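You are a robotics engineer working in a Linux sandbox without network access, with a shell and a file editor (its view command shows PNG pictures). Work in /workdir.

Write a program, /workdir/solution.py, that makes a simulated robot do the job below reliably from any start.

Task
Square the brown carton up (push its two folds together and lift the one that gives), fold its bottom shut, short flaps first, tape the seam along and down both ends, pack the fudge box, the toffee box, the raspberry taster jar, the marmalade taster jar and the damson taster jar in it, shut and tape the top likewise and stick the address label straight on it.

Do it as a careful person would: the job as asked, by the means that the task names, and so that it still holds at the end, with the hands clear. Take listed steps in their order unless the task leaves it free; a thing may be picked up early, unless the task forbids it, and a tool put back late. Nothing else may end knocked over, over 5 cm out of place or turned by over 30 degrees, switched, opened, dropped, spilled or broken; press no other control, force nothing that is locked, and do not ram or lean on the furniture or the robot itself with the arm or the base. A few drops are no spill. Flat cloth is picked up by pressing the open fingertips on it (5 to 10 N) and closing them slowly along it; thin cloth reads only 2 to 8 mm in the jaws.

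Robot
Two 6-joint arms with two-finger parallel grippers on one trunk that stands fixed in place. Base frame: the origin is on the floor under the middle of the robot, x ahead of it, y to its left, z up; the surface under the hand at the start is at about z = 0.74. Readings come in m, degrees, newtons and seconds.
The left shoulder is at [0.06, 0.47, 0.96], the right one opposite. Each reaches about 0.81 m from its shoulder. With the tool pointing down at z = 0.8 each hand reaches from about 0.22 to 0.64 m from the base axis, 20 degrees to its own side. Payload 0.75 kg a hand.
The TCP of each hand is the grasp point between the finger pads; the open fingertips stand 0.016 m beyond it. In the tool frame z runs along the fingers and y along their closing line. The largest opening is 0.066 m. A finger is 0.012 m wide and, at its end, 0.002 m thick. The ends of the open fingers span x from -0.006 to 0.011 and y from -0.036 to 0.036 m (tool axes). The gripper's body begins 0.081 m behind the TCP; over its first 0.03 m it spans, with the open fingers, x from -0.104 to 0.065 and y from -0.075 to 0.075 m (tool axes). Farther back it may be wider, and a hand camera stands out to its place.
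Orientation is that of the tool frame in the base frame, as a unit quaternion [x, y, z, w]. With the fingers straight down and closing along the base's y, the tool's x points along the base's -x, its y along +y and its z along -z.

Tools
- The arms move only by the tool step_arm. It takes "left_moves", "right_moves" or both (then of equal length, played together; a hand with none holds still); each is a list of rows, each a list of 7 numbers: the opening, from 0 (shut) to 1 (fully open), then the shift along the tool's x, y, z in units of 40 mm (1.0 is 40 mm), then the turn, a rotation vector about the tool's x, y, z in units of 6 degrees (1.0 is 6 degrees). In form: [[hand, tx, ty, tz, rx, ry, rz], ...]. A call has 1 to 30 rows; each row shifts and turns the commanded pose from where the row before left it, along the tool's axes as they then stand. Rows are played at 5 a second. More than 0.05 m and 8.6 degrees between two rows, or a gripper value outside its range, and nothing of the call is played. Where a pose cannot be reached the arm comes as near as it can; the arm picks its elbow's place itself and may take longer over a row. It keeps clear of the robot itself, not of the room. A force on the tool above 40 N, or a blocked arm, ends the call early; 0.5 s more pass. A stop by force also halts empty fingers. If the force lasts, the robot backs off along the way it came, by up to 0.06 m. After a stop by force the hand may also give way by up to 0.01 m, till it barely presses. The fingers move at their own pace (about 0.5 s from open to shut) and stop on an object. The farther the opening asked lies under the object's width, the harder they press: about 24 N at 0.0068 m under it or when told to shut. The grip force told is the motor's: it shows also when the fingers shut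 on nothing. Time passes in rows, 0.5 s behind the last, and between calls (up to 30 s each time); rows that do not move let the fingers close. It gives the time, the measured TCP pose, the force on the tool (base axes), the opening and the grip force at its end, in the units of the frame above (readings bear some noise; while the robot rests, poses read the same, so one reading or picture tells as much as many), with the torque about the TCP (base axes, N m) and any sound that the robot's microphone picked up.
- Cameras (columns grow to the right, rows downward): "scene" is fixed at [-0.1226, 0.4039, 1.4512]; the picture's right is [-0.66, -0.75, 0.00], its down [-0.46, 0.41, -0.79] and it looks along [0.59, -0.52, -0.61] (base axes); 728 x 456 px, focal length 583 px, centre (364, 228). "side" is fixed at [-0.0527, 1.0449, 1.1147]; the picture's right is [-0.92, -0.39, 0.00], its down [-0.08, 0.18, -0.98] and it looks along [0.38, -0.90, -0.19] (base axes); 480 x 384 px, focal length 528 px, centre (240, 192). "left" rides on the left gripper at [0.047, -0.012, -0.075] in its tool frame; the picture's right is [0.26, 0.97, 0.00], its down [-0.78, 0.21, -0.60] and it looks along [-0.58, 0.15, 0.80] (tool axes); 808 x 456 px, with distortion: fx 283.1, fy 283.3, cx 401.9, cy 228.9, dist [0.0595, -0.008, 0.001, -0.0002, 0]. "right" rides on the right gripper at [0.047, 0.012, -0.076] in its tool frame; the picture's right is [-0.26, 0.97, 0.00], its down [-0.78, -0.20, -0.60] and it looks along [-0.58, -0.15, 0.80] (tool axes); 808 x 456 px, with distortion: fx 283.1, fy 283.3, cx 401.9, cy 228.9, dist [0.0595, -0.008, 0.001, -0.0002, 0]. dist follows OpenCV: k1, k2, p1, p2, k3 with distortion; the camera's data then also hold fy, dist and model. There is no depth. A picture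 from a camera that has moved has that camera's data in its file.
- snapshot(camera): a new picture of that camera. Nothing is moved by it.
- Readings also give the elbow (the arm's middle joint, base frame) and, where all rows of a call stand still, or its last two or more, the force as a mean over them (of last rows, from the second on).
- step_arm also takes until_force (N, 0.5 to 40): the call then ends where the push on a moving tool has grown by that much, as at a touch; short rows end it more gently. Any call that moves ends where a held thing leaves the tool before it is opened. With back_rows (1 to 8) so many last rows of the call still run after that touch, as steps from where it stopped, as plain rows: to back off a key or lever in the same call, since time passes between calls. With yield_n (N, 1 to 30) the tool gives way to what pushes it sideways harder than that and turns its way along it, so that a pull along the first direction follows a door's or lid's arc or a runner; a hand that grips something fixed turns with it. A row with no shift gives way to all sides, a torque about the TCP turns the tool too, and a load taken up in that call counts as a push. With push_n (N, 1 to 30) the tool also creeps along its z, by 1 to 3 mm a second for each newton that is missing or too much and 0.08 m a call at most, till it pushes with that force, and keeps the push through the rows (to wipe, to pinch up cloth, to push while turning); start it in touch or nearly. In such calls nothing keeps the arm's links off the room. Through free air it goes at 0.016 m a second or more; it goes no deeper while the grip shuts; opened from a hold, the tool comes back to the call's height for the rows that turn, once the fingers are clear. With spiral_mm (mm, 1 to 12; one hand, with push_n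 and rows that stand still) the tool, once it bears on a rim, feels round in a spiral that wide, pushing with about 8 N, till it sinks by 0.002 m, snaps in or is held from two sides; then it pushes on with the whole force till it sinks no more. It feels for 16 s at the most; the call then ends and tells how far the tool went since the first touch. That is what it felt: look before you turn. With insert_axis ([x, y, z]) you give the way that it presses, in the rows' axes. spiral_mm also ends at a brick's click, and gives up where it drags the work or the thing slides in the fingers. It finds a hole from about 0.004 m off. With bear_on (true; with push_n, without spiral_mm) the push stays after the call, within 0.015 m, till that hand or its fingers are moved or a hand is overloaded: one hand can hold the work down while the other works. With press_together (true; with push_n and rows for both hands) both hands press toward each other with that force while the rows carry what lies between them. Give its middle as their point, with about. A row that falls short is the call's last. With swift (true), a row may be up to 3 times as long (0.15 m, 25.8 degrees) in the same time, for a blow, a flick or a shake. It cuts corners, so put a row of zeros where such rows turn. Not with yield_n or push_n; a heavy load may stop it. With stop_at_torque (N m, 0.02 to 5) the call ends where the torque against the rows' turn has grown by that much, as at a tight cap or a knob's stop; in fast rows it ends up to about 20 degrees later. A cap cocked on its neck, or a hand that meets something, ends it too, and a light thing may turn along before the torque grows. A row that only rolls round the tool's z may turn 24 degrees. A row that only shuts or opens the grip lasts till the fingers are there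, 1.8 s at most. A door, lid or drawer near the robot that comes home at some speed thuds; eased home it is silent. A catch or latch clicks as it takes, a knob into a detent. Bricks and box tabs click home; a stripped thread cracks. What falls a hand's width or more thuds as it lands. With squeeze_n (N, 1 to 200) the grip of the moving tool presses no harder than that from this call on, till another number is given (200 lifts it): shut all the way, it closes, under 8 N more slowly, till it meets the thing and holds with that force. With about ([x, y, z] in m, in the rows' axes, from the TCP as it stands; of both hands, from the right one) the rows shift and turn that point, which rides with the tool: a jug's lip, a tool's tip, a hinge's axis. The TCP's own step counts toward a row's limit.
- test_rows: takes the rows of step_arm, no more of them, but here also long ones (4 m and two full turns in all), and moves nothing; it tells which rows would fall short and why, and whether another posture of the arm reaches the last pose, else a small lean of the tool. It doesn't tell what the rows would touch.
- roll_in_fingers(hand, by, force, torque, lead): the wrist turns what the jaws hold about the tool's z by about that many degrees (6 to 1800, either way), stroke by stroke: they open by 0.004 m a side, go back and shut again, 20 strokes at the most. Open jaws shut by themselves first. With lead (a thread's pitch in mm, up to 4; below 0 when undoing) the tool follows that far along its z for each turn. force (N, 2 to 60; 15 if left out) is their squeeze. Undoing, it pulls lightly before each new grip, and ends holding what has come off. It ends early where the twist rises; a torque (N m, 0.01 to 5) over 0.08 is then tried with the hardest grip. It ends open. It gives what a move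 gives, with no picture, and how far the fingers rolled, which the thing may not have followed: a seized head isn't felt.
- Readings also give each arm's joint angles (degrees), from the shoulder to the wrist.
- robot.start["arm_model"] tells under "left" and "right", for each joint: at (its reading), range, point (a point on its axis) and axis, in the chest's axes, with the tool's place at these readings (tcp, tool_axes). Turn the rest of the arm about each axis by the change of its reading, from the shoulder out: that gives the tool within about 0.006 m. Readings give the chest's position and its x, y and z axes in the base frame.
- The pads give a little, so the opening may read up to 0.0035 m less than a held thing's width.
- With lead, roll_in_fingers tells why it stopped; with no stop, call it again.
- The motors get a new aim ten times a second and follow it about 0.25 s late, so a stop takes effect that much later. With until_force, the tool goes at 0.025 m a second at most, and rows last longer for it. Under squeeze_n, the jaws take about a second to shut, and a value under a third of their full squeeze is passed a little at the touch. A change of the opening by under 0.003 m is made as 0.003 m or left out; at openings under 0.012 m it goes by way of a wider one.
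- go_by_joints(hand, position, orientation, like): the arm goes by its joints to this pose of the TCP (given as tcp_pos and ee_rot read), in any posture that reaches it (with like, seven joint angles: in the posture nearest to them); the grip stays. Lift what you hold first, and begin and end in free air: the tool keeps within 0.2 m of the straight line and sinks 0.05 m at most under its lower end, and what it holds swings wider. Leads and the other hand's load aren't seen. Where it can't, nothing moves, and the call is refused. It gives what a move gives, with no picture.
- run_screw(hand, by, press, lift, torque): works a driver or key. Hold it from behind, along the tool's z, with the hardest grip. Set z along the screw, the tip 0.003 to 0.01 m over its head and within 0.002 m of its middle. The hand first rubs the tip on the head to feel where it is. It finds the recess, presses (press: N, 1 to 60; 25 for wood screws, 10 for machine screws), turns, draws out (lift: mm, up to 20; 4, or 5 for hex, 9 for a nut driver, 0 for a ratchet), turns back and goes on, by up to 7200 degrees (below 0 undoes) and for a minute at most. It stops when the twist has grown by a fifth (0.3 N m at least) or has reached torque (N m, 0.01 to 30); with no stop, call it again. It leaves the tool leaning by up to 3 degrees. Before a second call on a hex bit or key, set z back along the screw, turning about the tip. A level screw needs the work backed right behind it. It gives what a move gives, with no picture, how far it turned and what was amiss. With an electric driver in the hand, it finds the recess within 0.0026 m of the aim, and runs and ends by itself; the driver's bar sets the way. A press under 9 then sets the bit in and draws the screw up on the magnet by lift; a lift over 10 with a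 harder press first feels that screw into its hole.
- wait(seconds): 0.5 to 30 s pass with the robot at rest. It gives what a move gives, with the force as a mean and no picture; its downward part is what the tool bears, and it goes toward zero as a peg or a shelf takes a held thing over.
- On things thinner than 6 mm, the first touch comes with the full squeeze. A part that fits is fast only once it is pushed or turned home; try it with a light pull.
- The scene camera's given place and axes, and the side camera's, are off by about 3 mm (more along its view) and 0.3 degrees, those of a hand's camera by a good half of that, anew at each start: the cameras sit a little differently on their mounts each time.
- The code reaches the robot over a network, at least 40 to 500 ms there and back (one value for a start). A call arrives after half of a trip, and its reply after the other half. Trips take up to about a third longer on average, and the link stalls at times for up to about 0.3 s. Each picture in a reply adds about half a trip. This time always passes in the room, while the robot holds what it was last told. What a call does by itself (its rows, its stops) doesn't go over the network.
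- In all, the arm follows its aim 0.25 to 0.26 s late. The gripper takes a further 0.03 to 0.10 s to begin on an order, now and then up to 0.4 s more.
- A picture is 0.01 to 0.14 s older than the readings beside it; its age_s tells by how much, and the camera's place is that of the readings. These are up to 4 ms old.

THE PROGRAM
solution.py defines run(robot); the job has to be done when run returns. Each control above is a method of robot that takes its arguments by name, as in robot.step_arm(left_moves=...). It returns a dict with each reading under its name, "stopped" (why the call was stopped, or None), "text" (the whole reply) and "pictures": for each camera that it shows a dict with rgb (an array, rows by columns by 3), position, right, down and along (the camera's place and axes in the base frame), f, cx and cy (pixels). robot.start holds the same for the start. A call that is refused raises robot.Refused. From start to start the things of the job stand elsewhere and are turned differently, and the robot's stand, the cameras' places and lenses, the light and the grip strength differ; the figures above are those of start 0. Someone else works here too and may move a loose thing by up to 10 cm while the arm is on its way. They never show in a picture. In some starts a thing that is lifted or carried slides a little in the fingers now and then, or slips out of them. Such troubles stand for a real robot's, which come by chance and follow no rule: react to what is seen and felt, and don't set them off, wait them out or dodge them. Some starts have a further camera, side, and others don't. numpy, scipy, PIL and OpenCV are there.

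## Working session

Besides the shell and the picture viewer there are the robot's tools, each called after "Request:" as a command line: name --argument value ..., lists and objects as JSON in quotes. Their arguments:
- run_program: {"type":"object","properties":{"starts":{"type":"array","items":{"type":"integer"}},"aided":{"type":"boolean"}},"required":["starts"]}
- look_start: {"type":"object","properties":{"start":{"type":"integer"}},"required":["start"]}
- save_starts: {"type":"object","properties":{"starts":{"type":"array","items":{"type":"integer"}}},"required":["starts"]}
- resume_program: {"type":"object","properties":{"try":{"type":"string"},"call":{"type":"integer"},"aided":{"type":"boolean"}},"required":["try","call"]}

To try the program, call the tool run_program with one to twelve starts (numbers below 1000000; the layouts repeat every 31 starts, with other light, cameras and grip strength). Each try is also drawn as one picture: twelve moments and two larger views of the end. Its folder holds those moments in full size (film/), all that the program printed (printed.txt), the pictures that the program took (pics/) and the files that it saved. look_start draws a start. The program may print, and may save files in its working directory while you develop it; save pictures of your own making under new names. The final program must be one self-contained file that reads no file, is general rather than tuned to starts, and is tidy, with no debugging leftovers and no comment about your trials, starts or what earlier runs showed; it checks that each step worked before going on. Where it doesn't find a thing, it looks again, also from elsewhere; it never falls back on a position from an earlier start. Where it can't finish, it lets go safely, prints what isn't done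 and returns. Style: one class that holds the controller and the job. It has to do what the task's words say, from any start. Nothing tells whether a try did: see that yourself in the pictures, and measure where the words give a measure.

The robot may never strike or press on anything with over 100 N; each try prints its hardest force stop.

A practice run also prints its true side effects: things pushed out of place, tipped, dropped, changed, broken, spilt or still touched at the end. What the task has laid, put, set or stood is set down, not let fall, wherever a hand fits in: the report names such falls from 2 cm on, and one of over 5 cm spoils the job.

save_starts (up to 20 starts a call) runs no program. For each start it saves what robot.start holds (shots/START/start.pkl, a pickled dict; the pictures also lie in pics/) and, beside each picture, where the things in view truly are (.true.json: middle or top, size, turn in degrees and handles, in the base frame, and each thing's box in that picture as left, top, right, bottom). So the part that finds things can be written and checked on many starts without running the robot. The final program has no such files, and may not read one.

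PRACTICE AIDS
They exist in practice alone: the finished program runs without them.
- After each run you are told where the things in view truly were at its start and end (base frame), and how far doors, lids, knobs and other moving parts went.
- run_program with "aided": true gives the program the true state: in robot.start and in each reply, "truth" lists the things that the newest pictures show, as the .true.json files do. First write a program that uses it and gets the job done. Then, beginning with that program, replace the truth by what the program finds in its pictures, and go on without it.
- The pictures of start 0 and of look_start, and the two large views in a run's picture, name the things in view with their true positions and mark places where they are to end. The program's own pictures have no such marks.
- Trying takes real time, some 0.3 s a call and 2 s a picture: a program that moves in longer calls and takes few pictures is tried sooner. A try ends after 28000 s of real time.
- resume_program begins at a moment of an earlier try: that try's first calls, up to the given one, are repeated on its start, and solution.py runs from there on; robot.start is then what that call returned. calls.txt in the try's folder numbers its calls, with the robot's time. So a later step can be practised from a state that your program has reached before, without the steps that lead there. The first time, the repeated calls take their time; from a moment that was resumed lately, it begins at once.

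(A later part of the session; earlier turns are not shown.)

Request:
resume_program --try "030_start0" --call 150 --aided true

```text
start 0: the program crashed; ended at 270 s after 15 calls; force stops 0; side effects: jam carton back bottom is still touched; jam carton front bottom is still touched; parcel gun is still touched; picture: runs/031_start0/film.png
truly, at the start (base frame, m): brown carton middle [0.42, -0.065, 0.742], turned -90.0 degrees; fudge box middle [0.609, -0.219, 0.754], turned -16.0 degrees; brown carton inside top [0.375, -0.065, 0.818], turned -90.0 degrees; toffee box middle [0.613, -0.3, 0.757], turned 19.0 degrees; raspberry taster jar middle [0.332, 0.106, 0.761], turned 81.0 degrees; marmalade taster jar middle [0.483, 0.091, 0.761], turned -70.0 degrees; damson taster jar middle [0.345, 0.172, 0.761], turned -23.0 degrees; address label middle [0.63, 0.07, 0.815], turned -90.0 degrees; brown carton back bottom flap middle [0.331, -0.215, 0.751], turned to 0.0 degrees (shut 90.0, open 0.0); brown carton back wall middle [0.42, -0.215, 0.751], turned to 178.0 degrees (shut 90.0, open 0.0); brown carton left bottom flap middle [0.335, -0.035, 0.748], turned to 0.0 degrees (shut 90.0, open 0.0); brown carton back top flap middle [0.509, -0.215, 0.751], turned to 0.0 degrees (shut 90.0, open 0.0); brown carton front bottom flap middle [0.331, -0.065, 0.742], turned to 0.0 degrees (shut 90.0, open 0.0); brown carton left wall middle [0.42, -0.035, 0.748], turned to 2.0 degrees (shut 90.0, open 0.0); brown carton front top flap middle [0.509, -0.065, 0.742], turned to 0.0 degrees (shut 90.0, open 0.0); brown carton left top flap middle [0.505, -0.035, 0.748], turned to 0.0 degrees (shut 90.0, open 0.0)
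truly, at the end (base frame, m): brown carton middle [0.294, -0.091, 0.866], turned -49.0 degrees; fudge box middle [0.609, -0.219, 0.754], turned -16.0 degrees; brown carton inside top [0.351, -0.04, 0.911], turned -49.0 degrees; toffee box middle [0.613, -0.3, 0.757], turned 19.0 degrees; raspberry taster jar middle [0.366, 0.44, 0.761], turned 137.0 degrees; marmalade taster jar middle [0.438, 0.443, 0.761], turned -34.0 degrees; damson taster jar middle [0.298, 0.44, 0.761], turned 16.0 degrees; address label middle [0.63, 0.07, 0.815], turned -90.0 degrees; brown carton left bottom flap middle [0.306, 0.012, 0.913], turned to 90.0 degrees (shut 90.0, open 0.0); red tape gun middle [0.436, -0.138, 1.06], turned 122.0 degrees; brown carton left wall middle [0.28, 0.04, 0.866], turned to 90.1 degrees (shut 90.0, open 0.0); brown carton front bottom flap middle [0.322, -0.066, 0.917], turned to 90.3 degrees (shut 90.0, open 0.0); brown carton back bottom flap middle [0.38, -0.014, 0.917], turned to 90.3 degrees (shut 90.0, open 0.0); brown carton back wall middle [0.409, 0.011, 0.866], turned to 89.9 degrees (shut 90.0, open 0.0); brown carton right bottom flap middle [0.396, -0.092, 0.913], turned to 90.0 degrees (shut 90.0, open 0.0); brown carton left top flap middle [0.28, 0.04, 0.781], turned to 0.0 degrees (shut 90.0, open 0.0)
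truly, parts that move: brown carton back bottom flap turns from 90 (shut) to 0 (open) degrees: 0 at the start, 0 to 90.3 on the way, 90.3 at the end; brown carton back wall turns from 90 (shut) to 0 (open) degrees: 178 at the start, 89.9 to 178 on the way, 89.9 at the end; brown carton left bottom flap turns from 90 (shut) to 0 (open) degrees: 0 at the start, 0 to 90 on the way, 90 at the end; brown carton back top flap turns from 90 (shut) to 0 (open) degrees: 0 at the start, 0 to 0 on the way, 0 at the end; brown carton front bottom flap turns from 90 (shut) to 0 (open) degrees: 0 at the start, 0 to 90.3 on the way, 90.3 at the end; brown carton left wall turns from 90 (shut) to 0 (open) degrees: 2 at the start, 2 to 90.1 on the way, 90.1 at the end; brown carton front top flap turns from 90 (shut) to 0 (open) degrees: 0 at the start, 0 to 0 on the way, 0 at the end; brown carton left top flap turns from 90 (shut) to 0 (open) degrees: 0 at the start, 0 to 0 on the way, 0 at the end
 -120 -55 60 f1 e[1,-2,5] drag[-0.2 -0.2 0.5] lean 60
 -120 -55 60 f5 e[3,-3,0] drag[0.4 0.3 0.2] lean 61
 -120 -45 60 f5 e[5,-6,2] drag[ 1.5 0.4 -0.1] lean 61
 -120 -33 60 f5 e[1,-6,-4] drag[ 2.3 0.4 -0.8] lean 62
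 -120 -21 58 f5 e[-2,-6,-4] drag[ 2.3 0.1 -1. ] lean 59
 -120 -10 55 f4 e[-3,-7,-3] drag[ 1.9 -0. -1.2] lean 56
 -120 0 50 f2 e[-3,-2,-1] drag[ 1.2 -0.2 -0.9] lean 51
 -120 12 42 f0 e[1,5,5] drag[ 1.  0.1 -0.5] lean 42
 -113 21 32 f0 e[1,1,1] drag[ 1.3 0.2 -0.6] lean 33
 -100 21 22 f0 e[1,-1,2] drag[ 1.1 -0.1 -0. ] lean 23
corner | bb=90 fb=90 lb=90 w=90.1 rb=90 c[294,-91,866] y-49 t90
 -95 16 15 f2 e[3,7,7] drag[ 2.7 0.9 -1.4] lean 14
 -95 16 12 f7 e[9,15,16] drag[ 6.9 2.8 -3.4] lean 10
   ! 164 268.5 heard: rip
 -80 16 10 f7 e[-4,9,1] drag[6.1 3.4 0.1] lean 11
 -60 16 10 f7 e[0,-19,2] drag[5.1 1.7 1.5] lean 14
Traceback (most recent call last):
  File "solution.py", line 540, in run
    roll(j,[(-0.095,H,15,-90,2),(-0.095,H,12,-90,7),(-0.08,H,10,-90,7),(-0.06,H,10,-90,7),(-0.04,H,10,-90,7)]); j.show('top','left','scene'); gun_truth(j); j.save('top')
    ~~~~^^^^^^^^^^^^^^^^^^^^^^^^^^^^^^^^^^^^^^^^^^^^^^^^^^^^^^^^^^^^^^^^^^^^^^^^^^^^^^^^^^^^^^^^^^^^^^^^^^^^^^
  File "solution.py", line 532, in roll
    a=gun_aim(j,along,up,lean); j.move(0.06,right=a._replace(push=n*f+j.drag))
                                ~~~~~~^^^^^^^^^^^^^^^^^^^^^^^^^^^^^^^^^^^^^^^^
  File "solution.py", line 254, in move
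    return self.follow({h: p + p[-1:] * hold for h, p in paths.items()}, **(options or {}))
           ~~~~~~~~~~~^^^^^^^^^^^^^^^^^^^^^^^^^^^^^^^^^^^^^^^^^^^^^^^^^^^^^^^^^^^^^^^^^^^^^
  File "solution.py", line 219, in follow
    rows = {h: self.rows(h, path + path[-1:] * (count - len(path))) for h, path in paths.items()}
               ~~~~~~~~~^^^^^^^^^^^^^^^^^^^^^^^^^^^^^^^^^^^^^^^^^^^
  File "solution.py", line 205, in rows
    q = self.solve(hand, aim)
  File "solution.py", line 198, in solve
    raise RuntimeError(f'the {hand} hand cannot reach {np.round(aim.p, 3)}')
RuntimeError: the right hand cannot reach [ 0.432 -0.125  1.117]
```

```bash
cd /workdir && ls && ls src dev && wc -l src/* dev/*.py
```

```text
__pycache__
ck
dev
pics
runs
shots
solution.py
src
start0
dev:
__pycache__
b.sh
ba.py
ba2.py
ba3.py
base0.py
cal0.py
close.py
crop.py
d1.py
d2.py
devtail.py
extra.py
geo.py
kin.py
last.sh
mk.sh
mock.py
mock2.py
mont.py
tape.py
truecam.py
vw.py

src:
a_head.py
b_ctrl.py
e_carton.py
  158 src/a_head.py
  188 src/b_ctrl.py
   99 src/e_carton.py
   39 dev/ba.py
   38 dev/ba2.py
   43 dev/ba3.py
   39 dev/base0.py
    2 dev/cal0.py
   32 dev/close.py
   12 dev/crop.py
   76 dev/d1.py
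   95 dev/d2.py
   64 dev/devtail.py
   13 dev/extra.py
   55 dev/geo.py
   42 dev/kin.py
   38 dev/mock.py
   37 dev/mock2.py
   14 dev/mont.py
   26 dev/tape.py
   41 dev/truecam.py
   37 dev/vw.py
 1188 total
```

```bash
cd /workdir && cat src/a_head.py src/b_ctrl.py
```

```text
"""Erects a carton, packs it, tapes it shut and labels it with two soft-jointed arms."""
import math
from collections import namedtuple

import cv2
import numpy as np
from scipy.spatial.transform import Rotation

X, Y, Z = np.eye(3)
HANDS = ('left', 'right')
SIDE = {'left': 1.0, 'right': -1.0}         # sign of y on the hand's own side

# The arm: six joints from the shoulder out.
LOW = np.radians([-170, -100, 5, -170, 10, -170])
HIGH = np.radians([170, 66, 170, 170, 123, 170])
PLAY = np.radians([0.15, 0.65, 0.48, 0.25, 0.28, 0.28])    # lag that friction leaves in each joint
STIFFNESS = np.array([100.0, 265.0, 240.0, 15.0, 37.0, 10.0])    # N m per radian
UPPER_ARM, FOREARM, WRIST = np.array([0.06, 0.0, 0.3]), 0.3, 0.1997
FLANGE = np.array([[0, 0, 1.0], [0, 1, 0], [-1, 0, 0]])
SPAN, TIP = 0.066, 0.016                    # largest opening; fingertips beyond the TCP

TABLE = 0.74
LENGTH, WIDTH, DEPTH, FLAP, BOARD = 0.21, 0.15, 0.101, 0.076, 0.0035      # the carton

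# Its flaps: the way out, the hinge's distance from the middle and its depth under the rim.
FLAPS = {'left': (Y, LENGTH / 2, 0.004), 'right': (-Y, LENGTH / 2, 0.004),
         'far': (X, WIDTH / 2, 0.0), 'near': (-X, WIDTH / 2, 0.0)}

# A place for the tool: position, axes, opening (None keeps it) and the force it is to exert.
Aim = namedtuple('Aim', 'p R grip push', defaults=(None, (0.0, 0.0, 0.0)))
Block = namedtuple('Block', 'centre R half')


def unit(v):
    v = np.asarray(v, float)
    return v / np.linalg.norm(v)


def turn(axis, degrees):
    return cv2.Rodrigues(unit(axis) * math.radians(degrees))[0]


def exp(vector):
    return cv2.Rodrigues(np.asarray(vector, float))[0]


def log(R):
    return Rotation.from_matrix(R).as_rotvec()


def frame(z, x=None, y=None):
    """Axes with the given z, and x or y as near as may be to the given one."""
    z = unit(z)
    if y is not None:
        x = np.cross(y, z)
    x = unit(x - z * np.dot(x, z))
    return np.column_stack([x, np.cross(z, x), z])


def sin(degrees):
    return math.sin(math.radians(degrees))


def cos(degrees):
    return math.cos(math.radians(degrees))


def spin(axis, angle):
    """Rotation about the x, y or z axis (0, 1, 2), in radians."""
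    c, s, R = math.cos(angle), math.sin(angle), np.eye(3)
    i, j = (axis + 1) % 3, (axis + 2) % 3
    R[i, i], R[i, j], R[j, i], R[j, j] = c, -s, s, c
    return R


def shoulder(hand):
    return np.array([0.06, 0.47 * SIDE[hand], 0.96])


def linkage(hand, q):
    """TCP, tool axes, and a point on and the direction of each joint's axis."""
    s, base = -SIDE[hand], shoulder(hand)
    waist = spin(2, s * q[0])
    elbow = base + waist @ spin(1, q[1]) @ UPPER_ARM
    forearm = waist @ spin(1, q[1] + q[2] - math.pi / 2)
    wrist = elbow + forearm[:, 0] * FOREARM
    rolled = forearm @ spin(0, s * q[3])
    R = rolled @ spin(1, q[4]) @ spin(0, s * q[5]) @ FLANGE
    points = np.array([base, base, elbow, wrist, wrist, wrist])
    axes = np.array([s * Z, waist[:, 1], waist[:, 1], s * forearm[:, 0], rolled[:, 1], s * R[:, 2]])
    return wrist + R[:, 2] * WRIST, R, points, axes


def forward(hand, q):
    return linkage(hand, q)[:2]


def inverse(hand, p, R):
    """Joint angles for a tool pose, or None where it is out of reach."""
    s, w = -SIDE[hand], p - R[:, 2] * WRIST - shoulder(hand)
    upper, crank = np.linalg.norm(UPPER_ARM), math.atan2(UPPER_ARM[0], UPPER_ARM[2])
    c = (w @ w - upper ** 2 - FOREARM ** 2) / (2 * upper * FOREARM)
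    if abs(c) > 1:
        return None
    bend = math.acos(c)
    lean = math.atan2(math.hypot(w[0], w[1]), w[2]) - math.atan2(FOREARM * math.sin(bend), upper + FOREARM * c)
    heading = math.atan2(w[1], w[0])
    M = (spin(2, heading) @ spin(1, lean + bend - math.pi / 2)).T @ R @ FLANGE.T
    return np.array([s * heading, lean - crank, bend + crank, s * math.atan2(M[1, 0], -M[2, 0]),
                     math.acos(np.clip(M[0, 0], -1, 1)), s * math.atan2(M[0, 1], M[0, 2])])


def leeway(q):
    """Degrees to the nearest joint limit; the stretched elbow counts as one."""
    if q is None:
        return -90.0
    return math.degrees(min((q - LOW).min(), (HIGH - q).min(), q[2] - 0.45))


def shell(x, y, z, pitch=0.014):
    """Points on the faces of a box with the given extents."""
    axes = [np.linspace(a, b, max(2, math.ceil((b - a) / pitch) + 1)) for a, b in (x, y, z)]
    grid = np.stack(np.meshgrid(*axes, indexing='ij'), -1).reshape(-1, 3)
    return grid[((grid == grid.min(0)) | (grid == grid.max(0))).any(1)]


def hand_shape(opening):
    """Points on the gripper and its cameras, in the tool frame."""
    half = opening * SPAN / 2
    parts = [shell((-0.038, 0.022), (-0.075, 0.075), (-0.100, -0.077), 0.02),
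             shell((0.040, 0.066), (-0.030, 0.030), (-0.097, -0.073), 0.03),
             shell((-0.104, -0.060), (-0.022, 0.022), (-0.135, -0.088), 0.025),
             shell((-0.035, 0.035), (-0.035, 0.035), (-0.225, -0.100), 0.036)]
    for z in np.linspace(TIP, -0.068, 8):
        low, high, thick = (np.interp(-z, [-TIP, 0.02, 0.045], v) for v in
                            ([-0.004, -0.018, -0.028], [0.010, 0.021, 0.028], [0.002, 0.020, 0.027]))
        parts.append([[x, s * (half + y), z] for x in (low, high) for y in (0.001, thick) for s in (1, -1)])
    return np.vstack(parts)


def gap(points, block):
    """Signed distance of each point from a block."""
    d = np.abs((points - block.centre) @ block.R) - block.half
    return np.linalg.norm(np.maximum(d, 0), axis=-1) + np.minimum(d.max(-1), 0)


def between(a, b, t):
    return Aim(a.p + (b.p - a.p) * t, a.R @ exp(log(a.R.T @ b.R) * t), b.grip,
               np.multiply(a.push, 1 - t) + np.multiply(b.push, t))


def shifted(aim, by, **changes):
    return aim._replace(p=aim.p + by, **changes)


SHAPES = [hand_shape(k / 4) for k in range(5)]
REACH = np.array([0.5, 0.5, 0.4, 0.2, 0.22, 0.11])      # how far the tool sweeps for a radian of each joint


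class Job:
    def __init__(self, robot):
        self.robot, self.reading = robot, robot.start
        self.offset = {h: np.zeros(6) for h in HANDS}       # true joint angles less their readings
        self.command = {h: self.joints(h) for h in HANDS}   # what the robot holds, as it reads joints
        self.lag = {h: np.zeros(6) for h in HANDS}          # which way each joint moved last
        self.trim = {h: np.zeros(6) for h in HANDS}
        self.aim = {h: Aim(*self.pose(h), 1.0) for h in HANDS}
        self.contact = {h: Z * TIP for h in HANDS}          # where a hand exerts its force, in its own frame
        self.load = {h: np.empty((0, 3)) for h in HANDS}    # points on what a hand carries
        self.blocks = {'table': Block(np.array([0.5, 0, TABLE - 0.5]), np.eye(3), np.array([1, 1.5, 0.5])),
                       'stand': Block(np.array([-0.22, 0, 0.33]), np.eye(3), np.array([0.4, 0.6, 0.5]))}
        self.random = np.random.default_rng(0)

    # ---------------------------------------------------------------- moving the arms

    def joints(self, hand):
        return np.radians(np.delete(self.reading[hand + '_joint angles'], 2))

    def pose(self, hand):
        """Where the tool truly is."""
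        return forward(hand, self.joints(hand) + self.offset[hand])

    def point(self, hand, on_tool):
        p, R = self.pose(hand)
        return p + R @ on_tool

    def behind(self, hand):
        """How far the fingertips, or the working end of what they hold, stay behind their aim."""
        aim, contact = self.aim[hand], self.contact[hand]
        return aim.p + aim.R @ contact - self.point(hand, contact)

    def width(self, hand):
        return self.reading[hand + '_width']

    def solve(self, hand, aim):
        q = inverse(hand, aim.p, aim.R)
        if leeway(q) < -12 or (q < LOW - 0.06).any() or (q > HIGH + 0.05).any():
            raise RuntimeError(f'the {hand} hand cannot reach {np.round(aim.p, 3)}')
        return q

    def rows(self, hand, path):
        """Rows for step_arm that lead the joints by their friction and by the force to be exerted."""
        before, rows = self.solve(hand, self.aim[hand]), []
        for aim in path:
            q = self.solve(hand, aim)
            self.lag[hand] = np.clip(self.lag[hand] + (q - before) / 0.003, -1, 1)
            p, R, points, axes = linkage(hand, q)
            torque = np.cross(axes, p + R @ self.contact[hand] - points) @ aim.push
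            command = q - self.offset[hand] + self.lag[hand] * PLAY + self.trim[hand] + torque / STIFFNESS
            grip = self.aim[hand].grip if aim.grip is None else aim.grip
            (p0, R0), (p1, R1) = forward(hand, self.command[hand]), forward(hand, command)
            rows.append([grip, *(R0.T @ (p1 - p0) / 0.04), *(np.degrees(log(R0.T @ R1)) / 6)])
            self.command[hand], self.aim[hand], before = command, aim._replace(grip=grip), q
        return np.array(rows)

    def follow(self, paths, **options):
        """Plays a path for each hand given. Returns why the robot stopped early, or None."""
        count = max(map(len, paths.values()))
        rows = {h: self.rows(h, path + path[-1:] * (count - len(path))) for h, path in paths.items()}
        size = np.max([[np.linalg.norm(r[:, 1:4], axis=1) / 1.2, np.linalg.norm(r[:, 4:], axis=1) / 1.4]
                       for r in rows.values()], axis=(0, 1))
        parts = np.maximum(1, np.ceil(size)).astype(int)
        for h in rows:
            rows[h] = np.array([piece for row, n in zip(rows[h], parts) for piece in self.split(row, n)])
        for first in range(0, parts.sum(), 30):
            moves = {h + '_moves': r[first:first + 30].tolist() for h, r in rows.items()}
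            self.reading = self.robot.step_arm(**moves, **options)
            if self.reading['stopped'] or 'commanded pose is now' in self.reading['text']:
                for h in HANDS:
                    self.command[h], self.lag[h], self.trim[h] = self.joints(h), np.zeros(6), np.zeros(6)
                    self.aim[h] = Aim(*self.pose(h), self.aim[h].grip)
                return self.reading['stopped'] or 'fell short'
        return None

    @staticmethod
    def split(row, count):
        step = exp(np.radians(row[4:]) * 6 / count).T
        return [[row[0], *(np.linalg.matrix_power(step, k) @ row[1:4] / count), *(row[4:] / count)]
                for k in range(count)]

    def move(self, speed=0.15, hold=0, options=None, **aims):
        """Straight moves through an aim or a list of aims for each hand given, in step with each other."""
        aims = {h: a if isinstance(a, list) else [a] for h, a in aims.items()}
        paths, last = {h: [] for h in aims}, dict(self.aim)
        for k in range(max(map(len, aims.values()))):
            goal = {h: a[min(k, len(a) - 1)] for h, a in aims.items()}
            count = max(math.ceil(max(np.linalg.norm(a.p - last[h].p) * 5 / speed,
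                                      np.linalg.norm(log(last[h].R.T @ a.R)) / min(0.13, 0.04 + speed),
                                      np.linalg.norm(np.subtract(a.push, last[h].push)) / 3, 0.5))
                        for h, a in goal.items())
            for h, a in goal.items():
                paths[h] += [between(last[h], a, (i + 1) / count) for i in range(count)]
            last = goal
        return self.follow({h: p + p[-1:] * hold for h, p in paths.items()}, **(options or {}))

    def settle(self, *hands, within=0.0015):
        """Takes out what the joints still lag behind their aim in free air."""
        for _ in range(3):
            late = [h for h in hands if np.linalg.norm(self.behind(h)) > within]
            if not late:
                return
            for h in late:
                error = self.solve(h, self.aim[h]) - self.joints(h) - self.offset[h]
                error[np.abs(error) < 0.0012] = 0
                same = np.sign(error) * self.lag[h] > 0.5
                self.trim[h] = np.clip(self.trim[h] + 0.8 * error * same, -0.03, 0.03)
                self.lag[h] = np.where(error == 0, self.lag[h], np.sign(error))
            self.follow({h: [self.aim[h]] * 2 for h in late})

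    def grip(self, hand, opening, **options):
        self.follow({hand: [self.aim[hand]._replace(grip=opening)] * 3}, **options)

    def body(self, hand, q, opening=1.0):
        """Points on the hand, its load and its arm, and the radius round each."""
        p, R, joints, _ = linkage(hand, q)
        shape = np.vstack([SHAPES[round(opening * 4)], self.load[hand]])
        t = np.linspace(0, 1, 9)[:, None]
        arm = np.vstack([joints[2] + (joints[3] - joints[2]) * t, joints[2] + (joints[1] - joints[2]) * t[:5]])
        return np.vstack([p + shape @ R.T, arm]), np.r_[np.zeros(len(shape)), np.full(len(arm), 0.035)]

    def clearance(self, hand, q, opening=1.0, ignore=(), other=None):
        """Least distance of an arm from the known things and from the other arm at its joints `other`."""
        points, radius = self.body(hand, q, opening)
        least = min((gap(points, b) - radius).min() for name, b in self.blocks.items() if name not in ignore)
        if other is not None:
            theirs, their_radius = self.body(HANDS[hand == 'left'], other)
            apart = np.linalg.norm(points[::3, None] - theirs[::3], axis=2) - radius[::3, None] - their_radius[::3]
            least = min(least, apart.min() - 0.025)
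        return least

    def route(self, hand, goal, other):
        """Joint angles along a way clear of things, found by growing two trees toward each other."""
        start, opening = self.solve(hand, self.aim[hand]), self.aim[hand].grip
        ends = [(q, self.clearance(hand, q, opening, other=other) - 0.003) for q in (start, goal)]

        def free(a, b):
            for t in np.linspace(1, 0, 1 + math.ceil(np.linalg.norm((b - a) * REACH) / 0.015 + 1e-9))[:-1]:
                q = a + (b - a) * t
                need = min(0.025, *(c + 0.1 * np.linalg.norm((q - end) * REACH) for end, c in ends))
                if self.clearance(hand, q, opening, other=other) < need:
                    return False
            return True

        way, trees = [start, goal] if free(start, goal) else None, ([[start]], [[goal]])
        for attempt in range(1500):
            if way:
                break
            own, far = trees[attempt % 2], trees[1 - attempt % 2]
            branch = own[self.random.integers(len(own))]
            q = np.clip(branch[-1] + self.random.normal(0, 0.05, 6) / REACH + [0, -0.1, 0, 0, 0, 0], LOW, HIGH)
            if leeway(q) >= 0 and free(branch[-1], q):
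                own.append(branch + [q])
                near = min(far, key=lambda b: np.linalg.norm((b[-1] - q) * REACH))
                if free(q, near[-1]):
                    way = (own[-1] + near[::-1])[::-1 if attempt % 2 else 1]
        if not way:
            raise RuntimeError(f'no clear way for the {hand} arm')
        short = [0]
        while short[-1] < len(way) - 1:
            i = short[-1]
            short.append(next(j for j in range(len(way) - 1, i, -1) if j == i + 1 or free(way[i], way[j])))
        path = []
        for a, b in zip(short, short[1:]):
            step = way[b] - way[a]
            (p0, R0), (p1, R1) = forward(hand, way[a]), forward(hand, way[b])
            count = math.ceil(max(np.linalg.norm(p1 - p0) / 0.04, np.linalg.norm(log(R0.T @ R1)) / 0.125,
                                  np.abs(step).max() / 0.14, 0.5))
            path += [way[a] + step * (k + 1) / count for k in range(count)]
        return path

    def travel(self, **aims):
        """Takes each hand given to its aim through free air; both at once where they keep apart."""
        here = {h: self.solve(h, self.aim[h]) for h in HANDS}
        there = {h: self.solve(h, a) for h, a in aims.items()}
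        ways = {h: self.route(h, q, here[HANDS[h == 'left']] if len(aims) == 1 else None) for h, q in there.items()}
        if len(ways) == 2:
            count = max(map(len, ways.values()))
            a, b = (w + w[-1:] * (count - len(w)) for w in (ways['left'], ways['right']))
            least = min(0.01, self.clearance('left', a[-1], other=b[-1]), self.clearance('left', a[0], other=b[0]))
            if any(self.clearance('left', p, other=q) < min(least, self.clearance('left', p)) - 0.005
                   for p, q in zip(a, b)):
                return [self.travel(**{h: aim}) for h, aim in aims.items()][-1]
        for h in ways:
            self.trim[h] = np.zeros(6)
        return self.follow({h: [Aim(*forward(h, q)) for q in way] + [aims[h]] for h, way in ways.items()})
```

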